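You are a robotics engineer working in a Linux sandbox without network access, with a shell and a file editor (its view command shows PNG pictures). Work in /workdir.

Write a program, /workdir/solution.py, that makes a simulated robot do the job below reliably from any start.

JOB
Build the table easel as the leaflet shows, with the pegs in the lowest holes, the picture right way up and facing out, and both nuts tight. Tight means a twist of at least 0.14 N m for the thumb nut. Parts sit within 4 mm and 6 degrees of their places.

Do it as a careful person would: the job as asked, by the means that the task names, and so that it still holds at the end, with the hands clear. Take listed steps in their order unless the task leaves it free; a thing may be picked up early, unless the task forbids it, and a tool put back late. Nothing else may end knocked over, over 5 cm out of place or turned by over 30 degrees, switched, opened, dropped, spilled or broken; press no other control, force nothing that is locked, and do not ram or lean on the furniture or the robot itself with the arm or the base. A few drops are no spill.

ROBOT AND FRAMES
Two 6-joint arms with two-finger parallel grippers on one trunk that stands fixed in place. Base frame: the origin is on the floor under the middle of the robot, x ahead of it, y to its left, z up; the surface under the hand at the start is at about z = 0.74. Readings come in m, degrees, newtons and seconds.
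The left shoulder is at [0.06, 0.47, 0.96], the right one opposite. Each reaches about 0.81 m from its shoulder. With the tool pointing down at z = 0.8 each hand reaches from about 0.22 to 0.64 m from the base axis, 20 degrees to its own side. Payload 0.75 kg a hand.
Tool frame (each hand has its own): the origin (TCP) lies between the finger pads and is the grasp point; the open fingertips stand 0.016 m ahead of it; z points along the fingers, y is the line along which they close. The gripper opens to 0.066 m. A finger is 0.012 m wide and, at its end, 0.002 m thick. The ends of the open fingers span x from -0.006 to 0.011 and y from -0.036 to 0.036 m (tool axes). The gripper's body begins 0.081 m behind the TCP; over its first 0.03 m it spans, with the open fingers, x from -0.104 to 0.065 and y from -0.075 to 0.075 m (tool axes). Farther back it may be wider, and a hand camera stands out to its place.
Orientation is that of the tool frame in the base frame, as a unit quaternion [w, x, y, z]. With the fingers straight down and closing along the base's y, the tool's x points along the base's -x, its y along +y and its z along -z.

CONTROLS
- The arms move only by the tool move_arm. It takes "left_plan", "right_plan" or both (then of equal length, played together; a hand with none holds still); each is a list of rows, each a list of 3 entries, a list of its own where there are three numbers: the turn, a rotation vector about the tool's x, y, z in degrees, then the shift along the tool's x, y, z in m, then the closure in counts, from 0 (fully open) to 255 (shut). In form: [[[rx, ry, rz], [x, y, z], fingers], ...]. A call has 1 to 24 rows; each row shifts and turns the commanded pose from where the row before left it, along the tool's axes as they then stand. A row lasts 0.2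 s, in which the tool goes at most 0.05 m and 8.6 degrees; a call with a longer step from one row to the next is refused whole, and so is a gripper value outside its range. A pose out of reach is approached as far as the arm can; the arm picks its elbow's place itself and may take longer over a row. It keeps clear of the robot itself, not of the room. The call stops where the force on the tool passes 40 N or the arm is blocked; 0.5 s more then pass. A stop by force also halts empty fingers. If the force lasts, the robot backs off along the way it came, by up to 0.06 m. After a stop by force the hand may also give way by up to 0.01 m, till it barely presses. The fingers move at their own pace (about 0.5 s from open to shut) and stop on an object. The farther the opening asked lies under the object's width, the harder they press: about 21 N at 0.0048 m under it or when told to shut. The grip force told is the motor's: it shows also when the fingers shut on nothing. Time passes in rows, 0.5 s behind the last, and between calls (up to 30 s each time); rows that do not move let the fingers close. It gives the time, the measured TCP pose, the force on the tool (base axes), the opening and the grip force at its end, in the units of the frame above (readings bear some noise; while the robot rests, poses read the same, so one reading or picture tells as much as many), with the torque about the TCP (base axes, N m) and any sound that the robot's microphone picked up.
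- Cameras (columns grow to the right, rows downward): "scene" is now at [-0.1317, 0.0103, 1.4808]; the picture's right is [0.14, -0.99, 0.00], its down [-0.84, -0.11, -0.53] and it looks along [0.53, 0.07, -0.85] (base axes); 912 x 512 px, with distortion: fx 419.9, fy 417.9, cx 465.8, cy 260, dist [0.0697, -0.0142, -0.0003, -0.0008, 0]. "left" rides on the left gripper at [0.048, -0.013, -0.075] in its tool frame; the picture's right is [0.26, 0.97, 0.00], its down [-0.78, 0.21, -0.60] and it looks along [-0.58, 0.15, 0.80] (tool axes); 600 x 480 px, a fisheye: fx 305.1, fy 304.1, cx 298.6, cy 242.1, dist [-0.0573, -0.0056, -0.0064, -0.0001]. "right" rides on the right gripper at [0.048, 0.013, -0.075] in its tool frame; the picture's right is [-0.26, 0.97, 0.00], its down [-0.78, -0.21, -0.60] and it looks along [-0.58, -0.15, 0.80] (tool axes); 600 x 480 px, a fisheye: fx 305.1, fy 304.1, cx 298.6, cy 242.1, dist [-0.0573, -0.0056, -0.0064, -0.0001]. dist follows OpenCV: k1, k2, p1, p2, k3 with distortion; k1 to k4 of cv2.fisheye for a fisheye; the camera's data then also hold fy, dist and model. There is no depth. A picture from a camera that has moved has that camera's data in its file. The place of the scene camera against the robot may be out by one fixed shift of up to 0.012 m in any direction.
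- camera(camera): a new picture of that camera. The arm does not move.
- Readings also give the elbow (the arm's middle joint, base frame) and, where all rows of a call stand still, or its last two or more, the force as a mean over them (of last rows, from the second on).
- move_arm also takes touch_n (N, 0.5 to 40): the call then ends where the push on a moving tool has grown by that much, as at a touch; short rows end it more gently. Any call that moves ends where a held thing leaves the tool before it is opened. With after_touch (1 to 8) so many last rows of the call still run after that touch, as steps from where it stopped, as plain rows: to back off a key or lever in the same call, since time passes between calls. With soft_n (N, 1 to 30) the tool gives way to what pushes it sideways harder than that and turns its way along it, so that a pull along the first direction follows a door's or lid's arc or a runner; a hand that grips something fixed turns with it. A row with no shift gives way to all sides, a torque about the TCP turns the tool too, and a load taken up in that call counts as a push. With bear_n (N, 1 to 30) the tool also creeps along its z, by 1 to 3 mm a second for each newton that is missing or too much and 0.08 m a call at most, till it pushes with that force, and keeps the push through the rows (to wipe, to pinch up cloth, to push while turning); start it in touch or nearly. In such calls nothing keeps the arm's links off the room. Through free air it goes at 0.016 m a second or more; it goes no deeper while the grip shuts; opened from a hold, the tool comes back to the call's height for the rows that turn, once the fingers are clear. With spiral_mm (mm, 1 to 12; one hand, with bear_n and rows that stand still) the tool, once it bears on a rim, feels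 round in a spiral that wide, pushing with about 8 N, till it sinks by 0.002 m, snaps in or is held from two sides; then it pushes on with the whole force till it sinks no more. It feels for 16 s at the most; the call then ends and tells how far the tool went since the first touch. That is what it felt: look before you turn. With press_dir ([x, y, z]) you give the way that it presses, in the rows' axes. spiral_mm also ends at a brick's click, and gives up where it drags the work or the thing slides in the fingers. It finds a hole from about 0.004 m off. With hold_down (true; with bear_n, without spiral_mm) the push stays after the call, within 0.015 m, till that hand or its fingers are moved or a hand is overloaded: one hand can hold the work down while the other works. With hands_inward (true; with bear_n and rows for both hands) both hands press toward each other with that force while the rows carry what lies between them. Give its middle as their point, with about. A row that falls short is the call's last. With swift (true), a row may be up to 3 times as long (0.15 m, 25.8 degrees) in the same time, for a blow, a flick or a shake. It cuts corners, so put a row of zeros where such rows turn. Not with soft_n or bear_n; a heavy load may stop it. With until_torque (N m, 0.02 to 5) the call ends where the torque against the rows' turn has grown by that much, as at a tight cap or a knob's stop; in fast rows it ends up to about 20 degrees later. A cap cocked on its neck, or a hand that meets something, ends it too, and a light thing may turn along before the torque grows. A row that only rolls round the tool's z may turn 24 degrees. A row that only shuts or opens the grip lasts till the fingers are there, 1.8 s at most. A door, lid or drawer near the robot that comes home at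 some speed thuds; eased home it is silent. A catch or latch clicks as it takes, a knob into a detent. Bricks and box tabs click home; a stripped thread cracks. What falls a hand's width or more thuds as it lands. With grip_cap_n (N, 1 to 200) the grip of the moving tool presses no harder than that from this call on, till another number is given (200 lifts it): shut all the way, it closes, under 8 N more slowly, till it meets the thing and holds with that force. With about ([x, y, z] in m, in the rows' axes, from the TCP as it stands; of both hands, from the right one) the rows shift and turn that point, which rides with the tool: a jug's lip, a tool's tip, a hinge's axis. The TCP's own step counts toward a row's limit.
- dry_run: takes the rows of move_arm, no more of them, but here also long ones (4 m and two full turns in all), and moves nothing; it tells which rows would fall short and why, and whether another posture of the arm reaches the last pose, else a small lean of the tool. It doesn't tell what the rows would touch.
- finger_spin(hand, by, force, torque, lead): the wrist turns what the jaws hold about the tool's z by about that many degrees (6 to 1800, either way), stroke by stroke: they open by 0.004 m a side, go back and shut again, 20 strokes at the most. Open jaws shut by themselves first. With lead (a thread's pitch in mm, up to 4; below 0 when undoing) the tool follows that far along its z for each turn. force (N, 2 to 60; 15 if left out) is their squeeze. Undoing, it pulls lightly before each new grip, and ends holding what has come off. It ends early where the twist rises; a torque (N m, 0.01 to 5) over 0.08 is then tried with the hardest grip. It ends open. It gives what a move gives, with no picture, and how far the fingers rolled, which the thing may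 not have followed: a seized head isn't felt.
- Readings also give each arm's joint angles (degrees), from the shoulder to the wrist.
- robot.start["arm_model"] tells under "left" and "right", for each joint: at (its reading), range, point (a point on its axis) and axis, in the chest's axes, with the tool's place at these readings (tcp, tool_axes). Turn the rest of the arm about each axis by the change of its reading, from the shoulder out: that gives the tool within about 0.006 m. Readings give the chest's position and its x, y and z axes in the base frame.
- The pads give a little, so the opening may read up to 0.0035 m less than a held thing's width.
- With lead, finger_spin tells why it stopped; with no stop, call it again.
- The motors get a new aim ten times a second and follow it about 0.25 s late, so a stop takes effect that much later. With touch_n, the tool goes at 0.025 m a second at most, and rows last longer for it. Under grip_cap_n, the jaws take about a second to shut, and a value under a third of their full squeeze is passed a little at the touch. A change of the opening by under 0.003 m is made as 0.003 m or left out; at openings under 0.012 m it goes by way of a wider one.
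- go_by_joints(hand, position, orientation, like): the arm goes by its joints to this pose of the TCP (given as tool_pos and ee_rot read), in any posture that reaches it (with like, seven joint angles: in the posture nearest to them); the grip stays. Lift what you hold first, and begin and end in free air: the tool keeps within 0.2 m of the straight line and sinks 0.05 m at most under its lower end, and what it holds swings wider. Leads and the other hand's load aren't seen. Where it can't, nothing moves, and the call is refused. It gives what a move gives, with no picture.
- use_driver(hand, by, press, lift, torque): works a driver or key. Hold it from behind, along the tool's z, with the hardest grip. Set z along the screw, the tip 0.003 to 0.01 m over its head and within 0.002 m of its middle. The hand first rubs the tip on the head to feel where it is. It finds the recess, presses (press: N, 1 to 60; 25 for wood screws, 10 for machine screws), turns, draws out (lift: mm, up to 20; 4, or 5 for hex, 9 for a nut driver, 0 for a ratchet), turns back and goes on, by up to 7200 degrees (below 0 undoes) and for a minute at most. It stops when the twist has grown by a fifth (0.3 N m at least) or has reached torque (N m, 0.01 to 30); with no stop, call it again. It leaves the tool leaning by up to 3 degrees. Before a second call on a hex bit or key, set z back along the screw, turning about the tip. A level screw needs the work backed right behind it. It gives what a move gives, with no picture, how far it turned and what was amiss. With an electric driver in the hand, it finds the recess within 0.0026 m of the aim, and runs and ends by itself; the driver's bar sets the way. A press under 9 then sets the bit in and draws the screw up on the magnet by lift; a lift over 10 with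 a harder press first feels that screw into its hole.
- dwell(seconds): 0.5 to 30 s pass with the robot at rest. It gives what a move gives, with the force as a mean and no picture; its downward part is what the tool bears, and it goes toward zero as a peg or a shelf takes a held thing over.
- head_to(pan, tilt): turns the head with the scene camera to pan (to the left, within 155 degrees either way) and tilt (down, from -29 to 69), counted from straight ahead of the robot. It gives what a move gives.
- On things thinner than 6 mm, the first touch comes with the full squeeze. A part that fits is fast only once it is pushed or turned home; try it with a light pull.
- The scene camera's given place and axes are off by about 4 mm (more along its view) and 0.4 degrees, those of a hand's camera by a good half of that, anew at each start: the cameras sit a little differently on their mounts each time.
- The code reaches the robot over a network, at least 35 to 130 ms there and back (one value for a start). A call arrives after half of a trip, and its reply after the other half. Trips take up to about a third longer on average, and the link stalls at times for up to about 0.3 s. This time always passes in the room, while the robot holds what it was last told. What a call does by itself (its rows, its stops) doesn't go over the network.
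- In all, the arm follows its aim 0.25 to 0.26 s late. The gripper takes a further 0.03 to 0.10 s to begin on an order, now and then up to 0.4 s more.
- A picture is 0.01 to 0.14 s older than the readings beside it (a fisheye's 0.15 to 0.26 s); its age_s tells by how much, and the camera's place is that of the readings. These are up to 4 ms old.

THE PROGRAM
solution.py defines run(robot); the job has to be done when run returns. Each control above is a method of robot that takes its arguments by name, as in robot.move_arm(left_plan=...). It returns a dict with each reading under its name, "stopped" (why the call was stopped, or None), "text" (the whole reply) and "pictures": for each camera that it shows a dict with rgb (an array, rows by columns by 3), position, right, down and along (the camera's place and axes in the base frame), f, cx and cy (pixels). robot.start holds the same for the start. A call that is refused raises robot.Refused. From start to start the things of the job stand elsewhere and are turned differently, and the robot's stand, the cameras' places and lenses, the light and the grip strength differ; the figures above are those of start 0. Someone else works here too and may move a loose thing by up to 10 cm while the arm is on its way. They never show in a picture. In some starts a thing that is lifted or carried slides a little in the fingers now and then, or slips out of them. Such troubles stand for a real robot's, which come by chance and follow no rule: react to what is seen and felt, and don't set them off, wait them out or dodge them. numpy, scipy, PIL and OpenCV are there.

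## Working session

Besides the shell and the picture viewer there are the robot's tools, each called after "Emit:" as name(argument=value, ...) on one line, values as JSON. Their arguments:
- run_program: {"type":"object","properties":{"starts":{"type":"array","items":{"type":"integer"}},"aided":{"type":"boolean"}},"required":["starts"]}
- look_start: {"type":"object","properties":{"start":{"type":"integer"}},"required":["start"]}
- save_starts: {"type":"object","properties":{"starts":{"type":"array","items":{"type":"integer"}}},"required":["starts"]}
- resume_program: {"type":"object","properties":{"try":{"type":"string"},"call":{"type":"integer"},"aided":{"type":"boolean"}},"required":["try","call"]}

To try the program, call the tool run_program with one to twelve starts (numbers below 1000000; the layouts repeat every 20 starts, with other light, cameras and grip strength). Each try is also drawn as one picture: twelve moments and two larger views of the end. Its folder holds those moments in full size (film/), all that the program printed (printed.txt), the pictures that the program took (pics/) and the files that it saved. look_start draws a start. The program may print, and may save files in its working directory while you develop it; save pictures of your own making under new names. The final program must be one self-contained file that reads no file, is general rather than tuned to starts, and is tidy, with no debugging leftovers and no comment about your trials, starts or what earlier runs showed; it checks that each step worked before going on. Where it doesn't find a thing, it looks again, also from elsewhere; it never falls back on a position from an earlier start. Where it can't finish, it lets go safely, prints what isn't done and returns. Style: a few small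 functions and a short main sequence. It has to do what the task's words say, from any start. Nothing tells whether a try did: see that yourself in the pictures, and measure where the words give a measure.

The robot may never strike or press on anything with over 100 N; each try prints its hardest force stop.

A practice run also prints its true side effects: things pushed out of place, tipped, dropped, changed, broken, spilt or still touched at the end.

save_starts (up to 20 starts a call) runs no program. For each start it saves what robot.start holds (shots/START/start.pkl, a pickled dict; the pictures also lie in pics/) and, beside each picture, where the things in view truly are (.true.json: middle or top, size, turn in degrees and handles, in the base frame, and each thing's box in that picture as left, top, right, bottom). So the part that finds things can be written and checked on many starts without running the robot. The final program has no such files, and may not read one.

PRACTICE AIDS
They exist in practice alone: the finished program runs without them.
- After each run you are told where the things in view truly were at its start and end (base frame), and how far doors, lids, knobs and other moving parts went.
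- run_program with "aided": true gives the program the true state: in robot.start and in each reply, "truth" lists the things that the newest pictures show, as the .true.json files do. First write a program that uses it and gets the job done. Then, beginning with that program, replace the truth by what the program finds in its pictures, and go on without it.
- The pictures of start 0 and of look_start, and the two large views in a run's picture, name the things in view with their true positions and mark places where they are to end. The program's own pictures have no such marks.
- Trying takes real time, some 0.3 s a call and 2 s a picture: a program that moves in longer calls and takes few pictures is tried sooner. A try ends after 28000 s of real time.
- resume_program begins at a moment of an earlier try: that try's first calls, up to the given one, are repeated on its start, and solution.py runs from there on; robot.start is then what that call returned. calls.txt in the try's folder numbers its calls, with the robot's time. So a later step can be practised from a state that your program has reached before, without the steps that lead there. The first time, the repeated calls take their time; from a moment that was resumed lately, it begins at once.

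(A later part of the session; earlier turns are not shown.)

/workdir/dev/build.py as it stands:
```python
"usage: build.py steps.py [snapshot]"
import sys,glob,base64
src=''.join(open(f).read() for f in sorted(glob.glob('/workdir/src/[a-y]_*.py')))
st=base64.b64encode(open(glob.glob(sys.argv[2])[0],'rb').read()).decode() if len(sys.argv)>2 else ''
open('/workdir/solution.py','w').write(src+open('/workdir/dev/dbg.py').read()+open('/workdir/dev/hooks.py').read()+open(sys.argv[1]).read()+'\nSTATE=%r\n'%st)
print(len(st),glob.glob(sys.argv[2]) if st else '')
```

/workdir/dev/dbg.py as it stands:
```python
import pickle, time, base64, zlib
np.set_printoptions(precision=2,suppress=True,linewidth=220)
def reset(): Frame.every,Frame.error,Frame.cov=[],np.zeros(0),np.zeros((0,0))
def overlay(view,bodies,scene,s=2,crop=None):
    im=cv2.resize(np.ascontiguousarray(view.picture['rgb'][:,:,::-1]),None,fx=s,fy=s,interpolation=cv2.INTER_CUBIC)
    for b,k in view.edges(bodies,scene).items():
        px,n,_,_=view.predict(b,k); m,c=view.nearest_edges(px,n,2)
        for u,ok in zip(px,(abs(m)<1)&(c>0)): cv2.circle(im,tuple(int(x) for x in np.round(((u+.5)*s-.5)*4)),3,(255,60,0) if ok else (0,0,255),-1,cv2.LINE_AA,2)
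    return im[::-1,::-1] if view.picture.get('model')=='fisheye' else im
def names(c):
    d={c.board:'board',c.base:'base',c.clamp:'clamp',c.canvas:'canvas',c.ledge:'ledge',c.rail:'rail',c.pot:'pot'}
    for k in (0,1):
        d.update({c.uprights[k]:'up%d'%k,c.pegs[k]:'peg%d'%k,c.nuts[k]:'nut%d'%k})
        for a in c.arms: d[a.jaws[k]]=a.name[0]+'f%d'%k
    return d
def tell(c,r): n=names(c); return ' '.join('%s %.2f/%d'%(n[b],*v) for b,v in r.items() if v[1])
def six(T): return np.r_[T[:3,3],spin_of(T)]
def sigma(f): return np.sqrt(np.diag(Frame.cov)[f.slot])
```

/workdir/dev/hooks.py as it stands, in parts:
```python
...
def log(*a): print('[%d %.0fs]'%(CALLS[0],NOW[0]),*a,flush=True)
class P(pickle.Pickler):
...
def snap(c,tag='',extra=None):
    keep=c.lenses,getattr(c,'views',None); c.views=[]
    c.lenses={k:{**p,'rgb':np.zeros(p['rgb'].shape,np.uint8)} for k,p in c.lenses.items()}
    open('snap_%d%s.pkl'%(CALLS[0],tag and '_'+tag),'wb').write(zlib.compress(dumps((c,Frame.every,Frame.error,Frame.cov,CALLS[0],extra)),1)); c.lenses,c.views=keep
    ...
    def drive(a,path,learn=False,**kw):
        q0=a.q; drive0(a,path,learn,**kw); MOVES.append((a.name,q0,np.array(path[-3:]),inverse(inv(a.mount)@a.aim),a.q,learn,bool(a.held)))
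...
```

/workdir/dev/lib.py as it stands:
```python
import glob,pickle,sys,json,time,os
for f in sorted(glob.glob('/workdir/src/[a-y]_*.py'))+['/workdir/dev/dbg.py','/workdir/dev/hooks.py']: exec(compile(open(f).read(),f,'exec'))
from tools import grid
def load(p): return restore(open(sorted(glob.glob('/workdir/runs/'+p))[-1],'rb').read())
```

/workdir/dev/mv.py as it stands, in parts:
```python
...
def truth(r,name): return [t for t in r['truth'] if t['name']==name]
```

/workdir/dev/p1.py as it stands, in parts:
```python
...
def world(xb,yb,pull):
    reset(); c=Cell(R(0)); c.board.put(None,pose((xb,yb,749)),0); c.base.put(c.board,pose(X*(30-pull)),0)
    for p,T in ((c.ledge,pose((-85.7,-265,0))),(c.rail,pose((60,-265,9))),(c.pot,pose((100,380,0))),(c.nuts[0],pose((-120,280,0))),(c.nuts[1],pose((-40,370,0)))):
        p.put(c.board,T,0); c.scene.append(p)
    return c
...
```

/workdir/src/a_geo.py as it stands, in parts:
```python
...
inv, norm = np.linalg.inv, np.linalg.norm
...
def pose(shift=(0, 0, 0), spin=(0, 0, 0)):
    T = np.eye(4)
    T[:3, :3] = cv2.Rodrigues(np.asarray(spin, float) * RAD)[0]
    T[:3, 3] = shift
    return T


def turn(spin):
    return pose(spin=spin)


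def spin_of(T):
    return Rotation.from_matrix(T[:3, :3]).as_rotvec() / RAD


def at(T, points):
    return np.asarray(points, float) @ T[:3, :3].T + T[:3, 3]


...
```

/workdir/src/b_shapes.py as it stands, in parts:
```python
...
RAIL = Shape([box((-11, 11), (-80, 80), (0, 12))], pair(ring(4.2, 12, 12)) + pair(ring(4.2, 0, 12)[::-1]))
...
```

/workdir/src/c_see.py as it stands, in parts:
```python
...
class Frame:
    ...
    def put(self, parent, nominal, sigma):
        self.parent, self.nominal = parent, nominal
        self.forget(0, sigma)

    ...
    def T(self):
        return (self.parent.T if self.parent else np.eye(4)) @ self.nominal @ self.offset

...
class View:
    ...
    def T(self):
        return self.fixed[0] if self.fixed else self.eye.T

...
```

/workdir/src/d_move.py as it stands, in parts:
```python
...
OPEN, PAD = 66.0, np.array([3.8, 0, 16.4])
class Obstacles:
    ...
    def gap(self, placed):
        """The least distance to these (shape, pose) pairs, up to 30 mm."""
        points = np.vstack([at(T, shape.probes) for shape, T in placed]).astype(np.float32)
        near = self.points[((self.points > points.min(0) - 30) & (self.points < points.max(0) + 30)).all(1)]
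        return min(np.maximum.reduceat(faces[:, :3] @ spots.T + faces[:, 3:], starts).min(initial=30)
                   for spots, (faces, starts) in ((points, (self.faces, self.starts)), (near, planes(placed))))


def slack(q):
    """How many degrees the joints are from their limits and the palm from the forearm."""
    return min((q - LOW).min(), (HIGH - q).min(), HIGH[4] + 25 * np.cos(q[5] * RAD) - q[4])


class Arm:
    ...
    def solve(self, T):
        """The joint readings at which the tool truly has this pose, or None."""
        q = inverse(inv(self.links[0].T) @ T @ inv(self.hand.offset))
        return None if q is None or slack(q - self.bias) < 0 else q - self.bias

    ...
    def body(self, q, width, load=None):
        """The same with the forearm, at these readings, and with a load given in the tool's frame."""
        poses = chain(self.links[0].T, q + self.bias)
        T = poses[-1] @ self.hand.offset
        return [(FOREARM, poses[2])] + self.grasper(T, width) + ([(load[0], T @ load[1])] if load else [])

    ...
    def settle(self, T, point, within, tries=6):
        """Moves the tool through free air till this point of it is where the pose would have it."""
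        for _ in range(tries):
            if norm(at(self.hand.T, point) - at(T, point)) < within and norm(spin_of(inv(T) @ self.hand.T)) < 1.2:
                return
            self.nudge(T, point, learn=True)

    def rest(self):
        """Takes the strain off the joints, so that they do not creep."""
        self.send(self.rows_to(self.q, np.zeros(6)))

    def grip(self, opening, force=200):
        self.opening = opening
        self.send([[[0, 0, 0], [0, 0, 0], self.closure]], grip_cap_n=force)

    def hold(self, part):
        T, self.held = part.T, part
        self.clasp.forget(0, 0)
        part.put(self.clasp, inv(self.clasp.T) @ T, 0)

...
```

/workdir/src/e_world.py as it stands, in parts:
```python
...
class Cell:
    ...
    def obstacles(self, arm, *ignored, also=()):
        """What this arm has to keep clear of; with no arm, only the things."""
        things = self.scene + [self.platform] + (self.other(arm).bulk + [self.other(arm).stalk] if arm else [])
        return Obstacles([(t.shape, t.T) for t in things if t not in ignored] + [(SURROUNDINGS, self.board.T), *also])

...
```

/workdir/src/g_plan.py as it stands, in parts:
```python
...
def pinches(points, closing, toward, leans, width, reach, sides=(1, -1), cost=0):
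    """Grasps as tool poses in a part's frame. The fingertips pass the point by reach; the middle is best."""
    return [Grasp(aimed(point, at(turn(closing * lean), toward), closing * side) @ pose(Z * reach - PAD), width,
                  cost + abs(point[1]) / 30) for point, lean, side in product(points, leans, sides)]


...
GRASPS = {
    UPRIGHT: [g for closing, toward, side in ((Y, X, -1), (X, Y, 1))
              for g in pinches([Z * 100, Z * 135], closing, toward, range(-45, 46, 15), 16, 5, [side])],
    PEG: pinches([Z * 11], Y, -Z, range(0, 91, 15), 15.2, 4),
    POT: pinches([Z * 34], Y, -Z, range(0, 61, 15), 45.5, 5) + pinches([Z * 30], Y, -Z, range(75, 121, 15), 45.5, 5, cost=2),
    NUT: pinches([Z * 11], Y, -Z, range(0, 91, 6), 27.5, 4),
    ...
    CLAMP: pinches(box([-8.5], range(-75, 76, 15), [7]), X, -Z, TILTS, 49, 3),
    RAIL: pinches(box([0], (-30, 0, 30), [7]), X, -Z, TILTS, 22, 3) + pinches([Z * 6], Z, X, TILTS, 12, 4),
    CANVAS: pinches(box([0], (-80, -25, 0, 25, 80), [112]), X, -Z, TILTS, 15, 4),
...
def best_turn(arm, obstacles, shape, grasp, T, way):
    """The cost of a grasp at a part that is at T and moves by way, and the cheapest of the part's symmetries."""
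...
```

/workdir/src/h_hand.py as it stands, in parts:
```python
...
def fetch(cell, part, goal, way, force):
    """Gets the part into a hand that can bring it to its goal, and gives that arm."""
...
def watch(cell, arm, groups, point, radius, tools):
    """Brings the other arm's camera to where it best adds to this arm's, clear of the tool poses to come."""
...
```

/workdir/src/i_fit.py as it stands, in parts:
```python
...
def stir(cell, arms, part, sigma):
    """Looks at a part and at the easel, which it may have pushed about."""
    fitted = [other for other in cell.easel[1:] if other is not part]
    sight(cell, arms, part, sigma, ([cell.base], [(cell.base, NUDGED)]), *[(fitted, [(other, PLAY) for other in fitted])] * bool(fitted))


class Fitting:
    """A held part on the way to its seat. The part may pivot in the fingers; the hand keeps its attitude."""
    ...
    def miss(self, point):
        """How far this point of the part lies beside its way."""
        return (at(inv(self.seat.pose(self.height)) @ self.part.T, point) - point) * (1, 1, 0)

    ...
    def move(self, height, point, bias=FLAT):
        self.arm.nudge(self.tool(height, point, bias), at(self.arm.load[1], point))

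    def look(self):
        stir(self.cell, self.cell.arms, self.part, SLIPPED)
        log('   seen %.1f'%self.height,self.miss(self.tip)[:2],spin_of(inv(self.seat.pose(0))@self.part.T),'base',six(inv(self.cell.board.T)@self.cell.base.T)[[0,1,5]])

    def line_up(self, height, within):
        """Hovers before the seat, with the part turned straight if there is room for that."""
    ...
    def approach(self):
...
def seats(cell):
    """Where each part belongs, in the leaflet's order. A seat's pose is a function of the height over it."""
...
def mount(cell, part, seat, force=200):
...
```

```bash
cd /workdir; cat runs/018_start5/printed.txt | cut -c1-200 | head -150
```

```text
[391 0s] plan ledge 24.763824887105653 [('right', array([-10., -15.,   6.]), array([ 0.,  0., -1.])), ('left', array([-10.,  87.,   8.]), array([ 0. , -1. , -0.3]))]
[400 650s] look ['r'] ledge 0.97
[403 653s] look ['r'] ledge 0.96
[409 661s] look ['r'] ledge 0.89
[419 678s] look ['l', 'r'] ledge 0.91
[424 682s] look ['l', 'r'] ledge 0.90
[435 693s] look ['l'] ledge 0.90
[448 721s] look ['l', 'r'] base 0.89 easel 0.88 ledge 0.92
[448 721s]    seen 207.2 [0.04 1.46] [ 1.17 -0.03  0.42] base [33.52 -1.25  0.08]
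[453 725s] look ['l', 'r'] base 0.90 easel 0.89 ledge 0.89
[453 725s]    seen 200.8 [2.28 1.14] [ 0.8  -0.36  0.49] base [33.64 -1.38  0.13]
[458 731s]    at 200.5 [-0.73  0.07]
[459 731s]    fk 191.9 [-1.21  0.6 ]
[463 733s] look ['l', 'r'] base 0.88 easel 0.91 ledge 0.89
[463 733s]    seen 189.5 [-0.54  0.92] [ 0.73 -0.16 -0.3 ] base [33.56 -1.52  0.17]
[464 736s]    fk 177.7 [0.62 0.71]
[468 737s] look ['l', 'r'] base 0.87 easel 0.89 ledge 0.92
[468 737s]    seen 174.5 [0.74 1.08] [ 1.11  0.37 -0.07] base [33.4  -1.78  0.16]
[469 740s]    fk 157.8 [-0.04  0.64]
[473 741s] look ['l', 'r'] base 0.80 easel 0.91 ledge 0.93
[473 741s]    seen 156.8 [ 0.25 -0.  ] [ 1.36  0.2  -0.11] base [33.52 -1.61  0.1 ]
[474 745s]    fk 124.1 [ 0.79 -1.02]
[478 746s] look ['l', 'r'] base 0.85 easel 0.89 ledge 0.82
[478 746s]    seen 124.5 [ 0.47 -0.23] [ 0.67  0.4  -0.19] base [33.52 -1.52  0.1 ]
[479 750s]    fk 71.5 [ 0.46 -0.41]
[483 752s] look ['l', 'r'] base 0.94 easel 0.84 ledge 0.86
[483 752s]    seen 69.1 [-0.04  0.23] [ 0.97  1.08 -0.23] base [33.29 -1.74  0.04]
[484 755s]    fk 17.0 [-0.58  0.28]
[488 757s] look ['l', 'r'] base 0.90 easel 0.84 ledge 0.87
[488 757s]    seen 15.7 [-0.22  0.23] [1.21 1.04 0.21] base [33.12 -1.73  0.05]
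[489 760s]    fk -0.6 [-0.18 -1.16]
[493 762s] look ['l', 'r'] base 0.89 easel 0.82 ledge 0.82
[493 762s]    seen 0.2 [ 0.57 -0.55] [-0.85  0.95  0.37] base [33.21 -1.89 -0.  ]
[499 768s] look ['l', 'r'] base 0.87 easel 0.85 ledge 0.77
[499 768s] final 0.2 [ 0.37 -0.2   0.  ] [-0.12 -2.13  0.38] base [33.17 -1.76  0.14  0.02  0.03  0.01]
[499 768s] plan canvas 15.42718682450065 [('right', array([  0., -77., 109.]), array([ 0. ,  0.7, -0.7]))]
[508 789s] look ['r'] canvas 0.88
[513 794s] look ['r'] canvas 0.85
[521 803s] look ['r'] canvas 0.89
[532 828s] look ['l', 'r'] base 0.87 easel 0.81 canvas 0.88
[532 828s]    seen 27.9 [ 1.15 -1.41] [-0.1  -0.98  0.14] base [33.37 -2.28  0.02]
[540 834s] look ['l', 'r'] base 0.88 easel 0.87 canvas 0.88
[540 834s]    seen 12.7 [ 0.69 -0.72] [-0.    0.5   0.06] base [33.37 -2.39  0.04]
[545 840s]    at 11.8 [-0.45 -0.03]
[546 841s]    fk 4.1 [ 0.   -0.79]
[550 843s] look ['l', 'r'] base 0.88 easel 0.91 canvas 0.90
[550 843s]    seen 2.7 [ 0.45 -0.45] [-0.1   0.36  0.22] base [33.39 -2.5   0.08]
[551 845s]    fk -0.7 [ 0.44 -0.  ]
[555 847s] look ['l', 'r'] base 0.87 easel 0.78 canvas 0.90
[555 847s]    seen -0.0 [0.62 0.58] [ 0.4  -0.25  0.02] base [33.39 -2.51  0.05]
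[561 853s] look ['l', 'r'] base 0.87 easel 0.87 canvas 0.78
[561 853s] final -0.5 [ 0.96  0.08 -0.  ] [0.05 0.51 0.42] base [33.37 -2.55  0.13  0.01  0.02  0.05]
[561 853s] plan clamp 18.388233857601964 [('right', array([ -8., -42.,   5.]), array([ 0. ,  0.9, -0.5]))]
[569 874s] look ['r'] clamp 0.90
[573 878s] look ['r'] clamp 0.93
[580 886s] look ['r'] clamp 0.72
[591 909s] look ['l', 'r'] base 0.80 easel 0.85 clamp 0.89
[591 909s]    seen 75.7 [ 1.13 -2.19] [ 1.73 -1.37 -0.78] base [33.34 -1.31  0.26]
[598 915s] look ['l', 'r'] base 0.82 easel 0.87 clamp 0.86
[598 915s]    seen 56.8 [ 0.1  -0.15] [0.1  0.07 0.09] base [33.25 -1.32  0.16]
[598 915s]    at 56.8 [ 0.1  -0.15]
[599 918s]    fk 46.8 [-0.48 -0.82]
[603 919s] look ['l', 'r'] base 0.85 easel 0.83 clamp 0.88
[603 919s]    seen 44.7 [-0.23 -0.58] [-0.81  0.43  0.6 ] base [33.17 -1.53  0.18]
[604 922s]    fk 34.7 [ 0.3  -0.66]
[608 923s] look ['l', 'r'] base 0.83 easel 0.85 clamp 0.87
[608 923s]    seen 33.2 [-0.7  -0.95] [-0.47  0.38  0.62] base [33.25 -1.57  0.11]
[609 926s]    fk 18.0 [-0.79 -0.87]
[613 928s] look ['l', 'r'] base 0.85 easel 0.84 clamp 0.88
[613 928s]    seen 18.1 [ 0.12 -0.74] [-0.96  0.62  0.32] base [33.24 -1.56  0.05]
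[614 930s]    fk -0.1 [-0.04  0.27]
[618 932s] look ['l', 'r'] base 0.84 easel 0.83 clamp 0.74
[618 932s]    seen -0.4 [ 0.92 -0.61] [-0.49  0.4  -0.33] base [33.22 -1.5   0.05]
[624 938s] look ['l', 'r'] base 0.91 easel 0.86 clamp 0.77
[624 938s] final 0.4 [ 0.09 -0.22  0.  ] [-0.04 -0.17  0.31] base [33.71 -1.35  0.15 -0.01  0.03  0.06]
Traceback (most recent call last):
  File "solution.py", line 1229, in run
    try: steps(c)
         ~~~~~^^^
  File "solution.py", line 1235, in steps
    if part.parent is not c.base: mount(c,part,seat,10 if part is c.pot else 200); snap(c,names(c)[part])
                                  ~~~~~^^^^^^^^^^^^^^^^^^^^^^^^^^^^^^^^^^^^^^^^^^
  File "solution.py", line 1146, in mount
    arm = fetch(cell, part, goal, goal[:3, 2] * (seat.entry + 15), force)
  File "solution.py", line 978, in fetch
    _, legs, meeting_place = plan(cell, part, goal, way)
                             ~~~~^^^^^^^^^^^^^^^^^^^^^^^
  File "solution.py", line 929, in plan
    raise Trouble("no grasp serves")
<run_path>.Trouble: no grasp serves
```

View /workdir/runs/018_start5/film.png

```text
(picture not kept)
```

```bash
cd /workdir/dev; export OMP_NUM_THREADS=1; cat > p2.py <<'E'
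from lib import *
c=load('018_start5/snap_624_clamp.pkl')
part=c.rail; seat=seats(c)[part]; goal=seat.pose(0); way=goal[:3,2]*(seat.entry+15)
print(six(goal),six(part.T))
ob=c.obstacles(None,part)
for arm in c.arms:
  for g in GRASPS[RAIL]:
    a=best_turn(arm,ob,RAIL,g,part.T,Z*40)[0]; b=best_turn(arm,ob,RAIL,g,goal,way)[0]
    if min(a,b)<1e9: print(arm.name,at(g.T,PAD).round(),g.T[:3,2].round(2),g.T[:3,0].round(2),'%.1f %.1f'%(a,b))
E
python p2.py
```

```text
[ 573.6   -49.46 1010.83    0.05    8.18    1.57] [ 554.9  -313.51  757.6     0.09   -0.51    0.44]
right [  0. -32.   4.] [ 0.   -0.5  -0.87] [ 0.    0.87 -0.5 ] 8.1 inf
right [  0. -32.   4.] [ 0.   -0.5  -0.87] [ 0.   -0.87  0.5 ] 8.3 inf
right [  0. -31.   4.] [ 0.   -0.26 -0.97] [ 0.    0.97 -0.26] 6.7 inf
right [  0. -31.   4.] [ 0.   -0.26 -0.97] [ 0.   -0.97  0.26] 6.7 inf
right [  0. -30.   4.] [ 0.  0. -1.] [0. 1. 0.] 6.0 inf
right [  0. -30.   4.] [ 0.  0. -1.] [ 0. -1.  0.] 6.0 inf
right [  0. -29.   4.] [ 0.    0.26 -0.97] [0.   0.97 0.26] 7.1 inf
right [  0. -29.   4.] [ 0.    0.26 -0.97] [ 0.   -0.97 -0.26] 7.1 inf
right [  0. -28.   4.] [ 0.    0.5  -0.87] [0.   0.87 0.5 ] 11.0 inf
right [  0. -28.   4.] [ 0.    0.5  -0.87] [ 0.   -0.87 -0.5 ] 9.5 inf
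right [  0. -27.   6.] [ 0.    0.97 -0.26] [0.   0.26 0.97] inf 4.8
right [  0. -27.   6.] [ 0.    0.97 -0.26] [ 0.   -0.26 -0.97] inf 4.9
right [ 0. -3.  6.] [ 0.   -0.97 -0.26] [ 0.    0.26 -0.97] inf 12.2
right [ 0. -3.  6.] [ 0.   -0.97 -0.26] [ 0.   -0.26  0.97] inf 6.3
right [ 0. -3.  5.] [ 0.   -0.87 -0.5 ] [ 0.    0.5  -0.87] 16.1 inf
right [ 0. -2.  5.] [ 0.   -0.71 -0.71] [ 0.    0.71 -0.71] 4.9 inf
right [ 0. -2.  5.] [ 0.   -0.71 -0.71] [ 0.   -0.71  0.71] 19.0 inf
right [ 0. -1.  4.] [ 0.   -0.5  -0.87] [ 0.    0.87 -0.5 ] 4.4 inf
right [ 0. -2.  4.] [ 0.   -0.5  -0.87] [ 0.   -0.87  0.5 ] 4.5 inf
right [ 0. -1.  4.] [ 0.   -0.26 -0.97] [ 0.    0.97 -0.26] 4.3 inf
right [ 0. -1.  4.] [ 0.   -0.26 -0.97] [ 0.   -0.97  0.26] 4.3 inf
right [0. 0. 4.] [ 0.  0. -1.] [0. 1. 0.] 4.3 inf
right [0. 0. 4.] [ 0.  0. -1.] [ 0. -1.  0.] 4.3 inf
right [0. 1. 4.] [ 0.    0.26 -0.97] [0.   0.97 0.26] 4.3 inf
right [0. 1. 4.] [ 0.    0.26 -0.97] [ 0.   -0.97 -0.26] 4.3 inf
right [0. 2. 4.] [ 0.    0.5  -0.87] [0.   0.87 0.5 ] 4.5 inf
right [0. 1. 4.] [ 0.    0.5  -0.87] [ 0.   -0.87 -0.5 ] 4.4 inf
right [0. 2. 5.] [ 0.    0.71 -0.71] [0.   0.71 0.71] 19.0 inf
right [0. 2. 5.] [ 0.    0.71 -0.71] [ 0.   -0.71 -0.71] 4.9 inf
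right [0. 3. 5.] [ 0.    0.87 -0.5 ] [ 0.   -0.5  -0.87] 16.1 inf
right [0. 3. 6.] [ 0.    0.97 -0.26] [0.   0.26 0.97] inf 6.3
right [0. 3. 6.] [ 0.    0.97 -0.26] [ 0.   -0.26 -0.97] inf 12.2
right [ 0. -2.  5.] [ 0.   -0.79 -0.62] [ 0.    0.62 -0.79] 6.3 inf
right [0. 2. 5.] [ 0.    0.79 -0.62] [ 0.   -0.62 -0.79] 6.3 inf
right [ 0. 27.  6.] [ 0.   -0.97 -0.26] [ 0.    0.26 -0.97] inf 4.9
right [ 0. 27.  6.] [ 0.   -0.97 -0.26] [ 0.   -0.26  0.97] inf 4.8
right [ 0. 28.  4.] [ 0.   -0.5  -0.87] [ 0.    0.87 -0.5 ] 9.5 inf
right [ 0. 28.  4.] [ 0.   -0.5  -0.87] [ 0.   -0.87  0.5 ] 11.0 inf
right [ 0. 29.  4.] [ 0.   -0.26 -0.97] [ 0.    0.97 -0.26] 7.1 inf
right [ 0. 29.  4.] [ 0.   -0.26 -0.97] [ 0.   -0.97  0.26] 7.1 inf
right [ 0. 30.  4.] [ 0.  0. -1.] [0. 1. 0.] 6.0 inf
right [ 0. 30.  4.] [ 0.  0. -1.] [ 0. -1.  0.] 6.0 inf
right [ 0. 31.  4.] [ 0.    0.26 -0.97] [0.   0.97 0.26] 6.7 inf
right [ 0. 31.  4.] [ 0.    0.26 -0.97] [ 0.   -0.97 -0.26] 6.7 inf
right [ 0. 32.  4.] [ 0.    0.5  -0.87] [0.   0.87 0.5 ] 8.3 inf
right [ 0. 32.  4.] [ 0.    0.5  -0.87] [ 0.   -0.87 -0.5 ] 8.1 inf
```

```bash
cd /workdir/dev; export OMP_NUM_THREADS=1; sed -i 's/RAIL: pinches(box(\[0\], (-30, 0, 30), \[7\]), X, -Z, TILTS, 22, 3)/RAIL: pinches(box([0], range(-70, 71, 14), [7]), X, -Z, TILTS, 22, 3)/; s/^TILTS = .*/TILTS = np.r_[-75:76:15, -52, 52, -67, 67]/' ../src/g_plan.py; cat > p3.py <<'E'
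from lib import *
import p1
for k in [k for k in p1.__dict__ if not k.startswith('__')]: globals()[k]=p1.__dict__[k]
for xb,yb,pull in ((489,-50,0),(489,50,0),(489,-50,45),(439,0,0),(339,50,0),(339,-50,0)):
    c=world(xb,yb,pull); print('==',xb,yb,pull)
    S=p1.seats(c)
    for n,p,T,run in S[:-2]: p.put(c.base,T,0)
    for n,p,T,run in S[-2:]:
      for arm in c.arms:
        ob=c.obstacles(None,p); out=[]
        for lean in (0,15,30,45,52,60,67,75,82,90):
          best=(0,0,0)
          for side in (1,-1):
            g=pinches([Z*11],Y,-Z,[lean],27.5,4,[side])[0]
            ok=[]
            for a in range(-180,180,5):
                qs=[arm.solve(c.base.T@T@pose(Z*h,Z*a)@g.T) for h in (0,10)]
                ok.append(all(q is not None and slack(q)>3 for q in qs) and ob.gap(arm.body(qs[0],36)[:3])>8 and ob.gap(arm.body(qs[0],36)[3:])>1.5)
            r=''.join('1' if o else '0' for o in ok*2); L=min(72,max(map(len,r.split('0'))))
            best=max(best,(L*5,side,r.find('1'*L)*5-180))
          out.append('%d:%d%s'%(lean,best[0],'+' if best[1]>0 else '-'))
        print(n,arm.name[0],*out)
E
python p3.py
```

```text
== 489 -50 0
nut0 l 0:0+ 15:0+ 30:0+ 45:0+ 52:0+ 60:0+ 67:0+ 75:10- 82:10- 90:0+
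nut0 r 0:0+ 15:0+ 30:0+ 45:95- 52:110- 60:120- 67:130- 75:60+ 82:70+ 90:70-
nut1 l 0:0+ 15:0+ 30:0+ 45:0+ 52:55- 60:80- 67:90- 75:45+ 82:50+ 90:50-
nut1 r 0:0+ 15:0+ 30:0+ 45:0+ 52:35- 60:65- 67:75- 75:35+ 82:40- 90:20-
== 489 50 0
nut0 l 0:0+ 15:0+ 30:0+ 45:0+ 52:35- 60:65- 67:75- 75:35+ 82:40- 90:20-
nut0 r 0:0+ 15:0+ 30:0+ 45:0+ 52:55- 60:80- 67:90- 75:45+ 82:50+ 90:50-
nut1 l 0:0+ 15:0+ 30:0+ 45:95- 52:110- 60:120- 67:130- 75:60+ 82:70+ 90:70-
nut1 r 0:0+ 15:0+ 30:0+ 45:0+ 52:0+ 60:0+ 67:0+ 75:10- 82:10- 90:0+
== 489 -50 45
nut0 l 0:0+ 15:0+ 30:0+ 45:0+ 52:0+ 60:0+ 67:40- 75:20+ 82:20- 90:0+
nut0 r 0:0+ 15:0+ 30:85- 45:125- 52:135- 60:145- 67:70+ 75:75+ 82:80+ 90:75-
nut1 l 0:0+ 15:0+ 30:0+ 45:65- 52:85- 60:105- 67:115- 75:55+ 82:60+ 90:60-
nut1 r 0:0+ 15:0+ 30:0+ 45:50- 52:75- 60:75- 67:80- 75:50+ 82:50- 90:25-
== 439 0 0
nut0 l 0:0+ 15:0+ 30:0+ 45:0+ 52:35- 60:60- 67:70- 75:40- 82:35- 90:15-
nut0 r 0:0+ 15:0+ 30:30- 45:100- 52:120- 60:130- 67:70- 75:65+ 82:75+ 90:70-
nut1 l 0:0+ 15:0+ 30:30- 45:100- 52:120- 60:130- 67:70- 75:65+ 82:75+ 90:70-
nut1 r 0:0+ 15:0+ 30:0+ 45:0+ 52:35- 60:60- 67:70- 75:40- 82:35- 90:15-
== 339 50 0
nut0 l 0:0+ 15:0+ 30:75- 45:120- 52:130- 60:95- 67:60+ 75:65- 82:60- 90:35-
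nut0 r 0:0+ 15:0+ 30:100- 45:130- 52:140- 60:150- 67:75+ 75:75+ 82:80+ 90:75-
nut1 l 0:0+ 15:175- 30:180- 45:185- 52:190- 60:190- 67:90- 75:90+ 82:75+ 90:65-
nut1 r 0:0+ 15:0+ 30:0+ 45:30- 52:65- 60:60- 67:65- 75:35- 82:35- 90:10-
== 339 -50 0
nut0 l 0:0+ 15:0+ 30:0+ 45:30- 52:65- 60:60- 67:65- 75:35- 82:35- 90:10-
nut0 r 0:0+ 15:175- 30:180- 45:185- 52:190- 60:190- 67:90+ 75:95+ 82:95+ 90:80-
nut1 l 0:0+ 15:0+ 30:100- 45:130- 52:140- 60:150- 67:75+ 75:75+ 82:75- 90:60-
nut1 r 0:0+ 15:0+ 30:75- 45:120- 52:130- 60:95- 67:60+ 75:65- 82:60- 90:35-
```

```bash
cd /workdir/dev; cat > s7.py <<'E'
def steps(c):
    for part,seat in list(seats(c).items())[:9]:
        if part.parent is not c.base: mount(c,part,seat,10 if part is c.pot else 200); snap(c,names(c)[part])
    part=c.nuts[1]; seat=seats(c)[part]; goal=seat.pose(0)
    arm=fetch(c,part,goal,goal[:3,2]*25,200); snap(c,'held')
    f=Fitting(c,arm,part,seat); f.approach(); snap(c,'over')
E
python build.py s7.py '../runs/018_start5/snap_624_clamp.pkl'
```

```text
467804 ['../runs/018_start5/snap_624_clamp.pkl']
```

Emit:
resume_program(try="018_start5", call=624)

```text
start 5: the program ran to its end; ended at 1140 s after 131 calls; force stops 0; side effects: easel nut1 is still touched; picture: runs/019_start5/film.png
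truly, at the start (base frame, m): easel upright middle [0.478, 0.115, 0.769], turned -90.0 degrees; ledge peg middle [0.528, 0.293, 0.777], turned -90.0 degrees; easel upright middle [0.478, 0.165, 0.769], turned -90.0 degrees; ledge peg middle [0.528, 0.237, 0.777], turned -90.0 degrees; canvas ledge middle [0.393, -0.315, 0.761], turned -90.0 degrees; flower canvas middle [0.614, -0.315, 0.812], turned -90.0 degrees; canvas clamp bar middle [0.477, -0.315, 0.762], turned -90.0 degrees; easel head rail middle [0.549, -0.315, 0.764], turned -90.0 degrees; blue dipper pot middle [0.563, 0.367, 0.768], turned 116.0 degrees; thumb nut middle [0.361, 0.212, 0.756], turned 100.0 degrees; thumb nut middle [0.472, 0.294, 0.756], turned -156.0 degrees; easel base middle [0.519, -0.05, 0.776], turned -90.0 degrees; easel work board middle [0.489, -0.05, 0.764], turned -90.0 degrees
truly, at the end (base frame, m): easel upright middle [0.554, -0.112, 0.897], turned -90.0 degrees; easel upright middle [0.553, 0.008, 0.898], turned 90.0 degrees; canvas ledge middle [0.536, -0.052, 0.85], turned -90.0 degrees; flower canvas middle [0.54, -0.052, 0.917], turned -89.0 degrees; canvas clamp bar middle [0.558, -0.052, 0.983], turned -89.0 degrees; easel head rail middle [0.571, -0.052, 1.016], turned 91.0 degrees; blue dipper pot middle [0.443, -0.053, 0.779], turned 99.0 degrees; thumb nut middle [0.361, 0.212, 0.756], turned 100.0 degrees; thumb nut middle [0.574, 0.009, 1.041], turned -128.0 degrees; easel base middle [0.522, -0.052, 0.776], turned -90.0 degrees; easel work board middle [0.489, -0.05, 0.764], turned -90.0 degrees; easel leaflet middle [0.827, 0.133, 0.873], turned -102.0 degrees; blue tray middle [0.749, -0.235, 0.752], turned -90.0 degrees
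[624 0s] plan rail 22.138247196550342 [('right', array([0., 1., 4.]), array([ 0. ,  0.3, -1. ])), ('left', array([ -0., -67.,   6.]), array([0. , 1. , 0.3]))]
[632 970s] look ['r'] rail 0.96
[637 974s] look ['r'] rail 0.97
[644 982s] look ['r'] rail 0.90
[654 1002s] look ['l', 'r'] rail 0.90
[659 1006s] look ['l', 'r'] rail 0.89
[668 1016s] look ['l'] rail 0.82
[682 1045s] look ['l', 'r'] base 0.73 easel 0.74 rail 0.94
[682 1045s]    seen 47.2 [-1.09 -0.11] [ 0.11 -1.72  0.38] base [33.59 -2.41  0.16]
[692 1054s] look ['l', 'r'] base 0.71 easel 0.79 rail 0.92
[692 1054s]    seen 25.1 [0.83 0.33] [ 0.18 -0.13  0.07] base [34.09 -2.4   0.35]
[693 1057s]    at 23.3 [0.11 0.13]
[694 1058s]    fk 19.0 [-0.11  0.26]
[698 1060s] look ['l', 'r'] base 0.70 easel 0.78 rail 0.87
[698 1060s]    seen 17.1 [0.21 0.48] [ 0.19 -0.29 -0.11] base [34.05 -2.46  0.3 ]
[699 1063s]    fk 10.1 [-0.11  0.08]
[703 1064s] look ['l', 'r'] base 0.70 easel 0.79 rail 0.92
[703 1064s]    seen 9.3 [-0.44 -0.05] [ 0.   -0.12 -0.34] base [33.8  -2.51  0.26]
[704 1068s]    fk 0.5 [-0.16 -0.44]
[708 1070s] look ['l', 'r'] base 0.72 easel 0.74 rail 0.91
[708 1070s]    seen -0.0 [-0.23 -0.59] [-0.04 -0.74  0.09] base [33.8  -2.22  0.31]
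[714 1076s] look ['l', 'r'] base 0.84 easel 0.81 rail 0.94
[714 1076s] final -0.1 [-0.09 -0.54 -0.  ] [ 0.14 -0.02  0.13] base [33.57 -2.19  0.14 -0.01  0.02  0.2 ]
[714 1076s] plan nut1 12.238117468130369 [('left', array([-0., -3.,  9.]), array([-0. , -0.8, -0.6]))]
[723 1097s] look ['l'] nut1 0.89
[726 1100s] look ['l'] nut1 0.89
[734 1108s] look ['l'] nut1 0.88
[745 1132s] look ['l', 'r'] base 0.94 easel 0.88 nut1 0.83
[745 1132s]    seen 25.5 [-1.98  3.43] [ 0.79  0.38 -0.51] base [33.63 -1.99  0.22]
[755 1140s] look ['l', 'r'] base 0.94 easel 0.88 nut1 0.90
[755 1140s]    seen 11.3 [0.76 1.27] [ 0.59  0.89 -0.35] base [33.99 -1.94  0.11]
```

```bash
cd /workdir; cat runs/019_start5/printed.txt | cut -c1-200 | head -60
```

```text
[624 0s] plan rail 22.138247196550342 [('right', array([0., 1., 4.]), array([ 0. ,  0.3, -1. ])), ('left', array([ -0., -67.,   6.]), array([0. , 1. , 0.3]))]
[632 970s] look ['r'] rail 0.96
[637 974s] look ['r'] rail 0.97
[644 982s] look ['r'] rail 0.90
[654 1002s] look ['l', 'r'] rail 0.90
[659 1006s] look ['l', 'r'] rail 0.89
[668 1016s] look ['l'] rail 0.82
[682 1045s] look ['l', 'r'] base 0.73 easel 0.74 rail 0.94
[682 1045s]    seen 47.2 [-1.09 -0.11] [ 0.11 -1.72  0.38] base [33.59 -2.41  0.16]
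[692 1054s] look ['l', 'r'] base 0.71 easel 0.79 rail 0.92
[692 1054s]    seen 25.1 [0.83 0.33] [ 0.18 -0.13  0.07] base [34.09 -2.4   0.35]
[693 1057s]    at 23.3 [0.11 0.13]
[694 1058s]    fk 19.0 [-0.11  0.26]
[698 1060s] look ['l', 'r'] base 0.70 easel 0.78 rail 0.87
[698 1060s]    seen 17.1 [0.21 0.48] [ 0.19 -0.29 -0.11] base [34.05 -2.46  0.3 ]
[699 1063s]    fk 10.1 [-0.11  0.08]
[703 1064s] look ['l', 'r'] base 0.70 easel 0.79 rail 0.92
[703 1064s]    seen 9.3 [-0.44 -0.05] [ 0.   -0.12 -0.34] base [33.8  -2.51  0.26]
[704 1068s]    fk 0.5 [-0.16 -0.44]
[708 1070s] look ['l', 'r'] base 0.72 easel 0.74 rail 0.91
[708 1070s]    seen -0.0 [-0.23 -0.59] [-0.04 -0.74  0.09] base [33.8  -2.22  0.31]
[714 1076s] look ['l', 'r'] base 0.84 easel 0.81 rail 0.94
[714 1076s] final -0.1 [-0.09 -0.54 -0.  ] [ 0.14 -0.02  0.13] base [33.57 -2.19  0.14 -0.01  0.02  0.2 ]
[714 1076s] plan nut1 12.238117468130369 [('left', array([-0., -3.,  9.]), array([-0. , -0.8, -0.6]))]
[723 1097s] look ['l'] nut1 0.89
[726 1100s] look ['l'] nut1 0.89
[734 1108s] look ['l'] nut1 0.88
[745 1132s] look ['l', 'r'] base 0.94 easel 0.88 nut1 0.83
[745 1132s]    seen 25.5 [-1.98  3.43] [ 0.79  0.38 -0.51] base [33.63 -1.99  0.22]
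[755 1140s] look ['l', 'r'] base 0.94 easel 0.88 nut1 0.90
[755 1140s]    seen 11.3 [0.76 1.27] [ 0.59  0.89 -0.35] base [33.99 -1.94  0.11]
```

View /workdir/runs/019_start5/look_0755.jpg

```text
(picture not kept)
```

```bash
cd /workdir/dev; cat > s8.py <<'E'
def tr(c):
    t=c.robot.truth['left']
    return [(x['name'][-4:],(np.array(x['centre'])*1000).round().astype(int).tolist(),x['yaw'],x['tilt']) for x in (t['things'] if isinstance(t,dict) else t) if x['name'] in('thumb nut',) and x['centre'][2]>.9]
def steps(cell):
    arm,part=cell.left,cell.nuts[1]; seat=seats(cell)[part]
    f=Fitting(cell,arm,part,seat); att=inv(arm.load[1])
    ob=cell.obstacles(None,part)
    def P(h,a): return seat.pose(h)@turn(Z*a)@att
    def ok(a):
        qs=[arm.solve(P(h,a)) for h in (14,0)]
        return all(q is not None and slack(q)>3 for q in qs) and ob.gap(arm.body(qs[1],42)[:3])>6
    a0=a1=0
    while ok(a0+4): a0+=4
    while ok(a1-4): a1-=4
    log('range',a0,a1)
    def swing(h0,h1,a,b,pace=4):
        n=int(abs(b-a)/pace)+1
        arm.drive([arm.solve(P(h0+(h1-h0)*k/n,a+(b-a)*k/n)) for k in range(1,n+1)])
    watch(cell,arm,([part],seat.partners),seat.pose(9)[:3,3],30,[P(10,a) for a in np.linspace(a0,a1,5)])
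    swing(16,16,0,a0); f.attitude=turn(Z*a0)@att; part.nominal=part.nominal@turn(-Z*a0)
    f.look(); f.line_up(13,1); f.look(); f.line_up(12,.7); log('at',f.height,f.miss(f.tip)); snap(cell,'a',(a0,a1,att))
    f.move(5,f.tip); log('fk',f.height,f.miss(f.tip)); f.look(); log(tr(cell))
    f.move(4,f.tip); log('fk',f.height,f.miss(f.tip)); f.look(); log(tr(cell))
    h=f.height
    swing(h-3,h-3,a0,a1); log('fk',f.height,f.miss(f.tip),cell.robot.last['left_wrist_torque']); f.look(); log(tr(cell)); snap(cell,'b',(a0,a1,att))
    for k in range(4):
        T,arm.held=part.T,None; part.put(cell.base,inv(cell.base.T)@T,.3); arm.grip(42)
        stir(cell,cell.arms,part,.5); h=f.height; log('free',h,f.miss(f.tip),spin_of(inv(seat.pose(0))@part.T),tr(cell))
        swing(h,h,a1,a0,6); arm.settle(P(h,a0),PAD,1); arm.rest(); arm.grip(0,10); arm.hold(part); log('w',arm.width)
        swing(h-1,h-1,a0,a1); log('fk',f.height,f.miss(f.tip),cell.robot.last['left_wrist_torque']); f.look(); log(tr(cell))
    snap(cell,'c',(a0,a1,att))
E
python build.py s8.py '../runs/019_start5/snap_755_over.pkl'
```

```text
443224 ['../runs/019_start5/snap_755_over.pkl']
```

Emit:
resume_program(try="019_start5", call=755, aided=true)

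```text
start 5: the program ran to its end; ended at 1184 s after 44 calls; force stops 0; side effects: none; picture: runs/020_start5/film.png
truly, at the start (base frame, m): easel upright middle [0.478, 0.115, 0.769], turned -90.0 degrees; ledge peg middle [0.528, 0.293, 0.777], turned -90.0 degrees; easel upright middle [0.478, 0.165, 0.769], turned -90.0 degrees; ledge peg middle [0.528, 0.237, 0.777], turned -90.0 degrees; canvas ledge middle [0.393, -0.315, 0.761], turned -90.0 degrees; flower canvas middle [0.614, -0.315, 0.812], turned -90.0 degrees; canvas clamp bar middle [0.477, -0.315, 0.762], turned -90.0 degrees; easel head rail middle [0.549, -0.315, 0.764], turned -90.0 degrees; blue dipper pot middle [0.563, 0.367, 0.768], turned 116.0 degrees; thumb nut middle [0.361, 0.212, 0.756], turned 100.0 degrees; thumb nut middle [0.472, 0.294, 0.756], turned -156.0 degrees; easel base middle [0.519, -0.05, 0.776], turned -90.0 degrees; easel work board middle [0.489, -0.05, 0.764], turned -90.0 degrees
truly, at the end (base frame, m): easel upright middle [0.554, -0.112, 0.897], turned -90.0 degrees; ledge peg middle [0.538, 0.008, 0.83], turned -64.0 degrees; easel upright middle [0.554, 0.008, 0.897], turned 90.0 degrees; canvas ledge middle [0.537, -0.052, 0.85], turned -90.0 degrees; flower canvas middle [0.541, -0.055, 0.917], turned -90.0 degrees; canvas clamp bar middle [0.559, -0.052, 0.983], turned -90.0 degrees; easel head rail middle [0.574, -0.051, 1.016], turned 90.0 degrees; blue dipper pot middle [0.443, -0.053, 0.779], turned 99.0 degrees; thumb nut middle [0.361, 0.212, 0.756], turned 100.0 degrees; thumb nut middle [0.575, 0.007, 1.035], turned -136.0 degrees; easel base middle [0.522, -0.052, 0.776], turned -90.0 degrees; easel work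 board middle [0.489, -0.05, 0.764], turned -90.0 degrees; easel leaflet middle [0.827, 0.133, 0.873], turned -102.0 degrees; blue tray middle [0.749, -0.235, 0.752], turned -90.0 degrees
[755 0s] range 12 -40
[763 1152s] look ['l', 'r'] base 0.73 easel 0.83 nut1 0.89
[763 1152s]    seen 10.8 [-0.5  -0.38] [-0.16  0.83  0.1 ] base [33.76 -2.61  0.05]
[773 1160s] look ['l', 'r'] base 0.73 easel 0.80 nut1 0.89
[773 1160s]    seen 10.4 [-0.2  -1.17] [0.09 0.39 0.05] base [34.13 -2.53  0.11]
[779 1166s] at 10.807345977301566 [-1.9   0.12 -0.  ]
[780 1167s] fk 5.860439483872597 [ 0.55 -0.02  0.  ]
[784 1169s] look ['l', 'r'] base 0.74 easel 0.78 nut1 0.83
[784 1169s]    seen 6.0 [ 0.96 -0.04] [-0.1   0.27 -0.17] base [34.11 -2.79  0.28]
[784 1169s] [(' nut', [575, 8, 1035], -85.0, 9)]
[785 1171s] fk 5.8917203876328585 [0.79 0.37 0.  ]
[789 1172s] look ['l', 'r'] base 0.75 easel 0.78 nut1 0.83
[789 1172s]    seen 6.0 [ 0.72 -0.02] [-0.16  0.31 -0.08] base [34.27 -2.88  0.53]
[789 1172s] [(' nut', [576, 8, 1035], -85.0, 9)]
[790 1177s] fk 5.191583566499958 [1.45 0.09 0.  ] [-0.06, -0.14, 0.15]
[794 1179s] look ['l', 'r'] base 0.77 easel 0.82 nut1 0.86
[794 1179s]    seen 6.1 [-2.47  4.44] [ -1.19  -0.93 -51.42] base [33.77 -2.39  0.23]
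[794 1179s] [(' nut', [576, 7, 1035], -136.0, 9)]
[799 1183s] look ['l', 'r'] base 0.83 easel 0.85 nut1 0.91
[799 1183s] free 6.298251343596121 [-2.28  4.54  0.  ] [ -1.15  -0.62 -51.6 ] [(' nut', [575, 7, 1035], -136.0, 9)]
Traceback (most recent call last):
  File "solution.py", line 1229, in run
    try: steps(c)
         ~~~~~^^^
  File "solution.py", line 1260, in steps
    swing(h,h,a1,a0,6); arm.settle(P(h,a0),PAD,1); arm.rest(); arm.grip(0,10); arm.hold(part); log('w',arm.width)
    ~~~~~^^^^^^^^^^^^^
  File "solution.py", line 1249, in swing
    arm.drive([arm.solve(P(h0+(h1-h0)*k/n,a+(b-a)*k/n)) for k in range(1,n+1)])
    ~~~~~~~~~^^^^^^^^^^^^^^^^^^^^^^^^^^^^^^^^^^^^^^^^^^^^^^^^^^^^^^^^^^^^^^^^^^
  File "solution.py", line 1218, in drive
    q0=a.q; drive0(a,path,learn,**kw); MOVES.append((a.name,q0,np.array(path[-3:]),inverse(inv(a.mount)@a.aim),a.q,learn,bool(a.held)))
            ~~~~~~^^^^^^^^^^^^^^^^^^^
  File "solution.py", line 551, in drive
    moving = abs(q - last) * SWING > 0.3
                 ~~^~~~~~
TypeError: unsupported operand type(s) for -: 'NoneType' and 'float'
```

```bash
cd /workdir; cat runs/020_start5/printed.txt | grep -v look | cut -c1-200 | head -60
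```

```text
[755 0s] range 12 -40
[763 1152s]    seen 10.8 [-0.5  -0.38] [-0.16  0.83  0.1 ] base [33.76 -2.61  0.05]
[773 1160s]    seen 10.4 [-0.2  -1.17] [0.09 0.39 0.05] base [34.13 -2.53  0.11]
[779 1166s] at 10.807345977301566 [-1.9   0.12 -0.  ]
[780 1167s] fk 5.860439483872597 [ 0.55 -0.02  0.  ]
[784 1169s]    seen 6.0 [ 0.96 -0.04] [-0.1   0.27 -0.17] base [34.11 -2.79  0.28]
[784 1169s] [(' nut', [575, 8, 1035], -85.0, 9)]
[785 1171s] fk 5.8917203876328585 [0.79 0.37 0.  ]
[789 1172s]    seen 6.0 [ 0.72 -0.02] [-0.16  0.31 -0.08] base [34.27 -2.88  0.53]
[789 1172s] [(' nut', [576, 8, 1035], -85.0, 9)]
[790 1177s] fk 5.191583566499958 [1.45 0.09 0.  ] [-0.06, -0.14, 0.15]
[794 1179s]    seen 6.1 [-2.47  4.44] [ -1.19  -0.93 -51.42] base [33.77 -2.39  0.23]
[794 1179s] [(' nut', [576, 7, 1035], -136.0, 9)]
[799 1183s] free 6.298251343596121 [-2.28  4.54  0.  ] [ -1.15  -0.62 -51.6 ] [(' nut', [575, 7, 1035], -136.0, 9)]
Traceback (most recent call last):
  File "solution.py", line 1229, in run
    try: steps(c)
         ~~~~~^^^
  File "solution.py", line 1260, in steps
    swing(h,h,a1,a0,6); arm.settle(P(h,a0),PAD,1); arm.rest(); arm.grip(0,10); arm.hold(part); log('w',arm.width)
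    ~~~~~^^^^^^^^^^^^^
  File "solution.py", line 1249, in swing
    arm.drive([arm.solve(P(h0+(h1-h0)*k/n,a+(b-a)*k/n)) for k in range(1,n+1)])
    ~~~~~~~~~^^^^^^^^^^^^^^^^^^^^^^^^^^^^^^^^^^^^^^^^^^^^^^^^^^^^^^^^^^^^^^^^^^
  File "solution.py", line 1218, in drive
    q0=a.q; drive0(a,path,learn,**kw); MOVES.append((a.name,q0,np.array(path[-3:]),inverse(inv(a.mount)@a.aim),a.q,learn,bool(a.held)))
            ~~~~~~^^^^^^^^^^^^^^^^^^^
  File "solution.py", line 551, in drive
    moving = abs(q - last) * SWING > 0.3
                 ~~^~~~~~
TypeError: unsupported operand type(s) for -: 'NoneType' and 'float'
```

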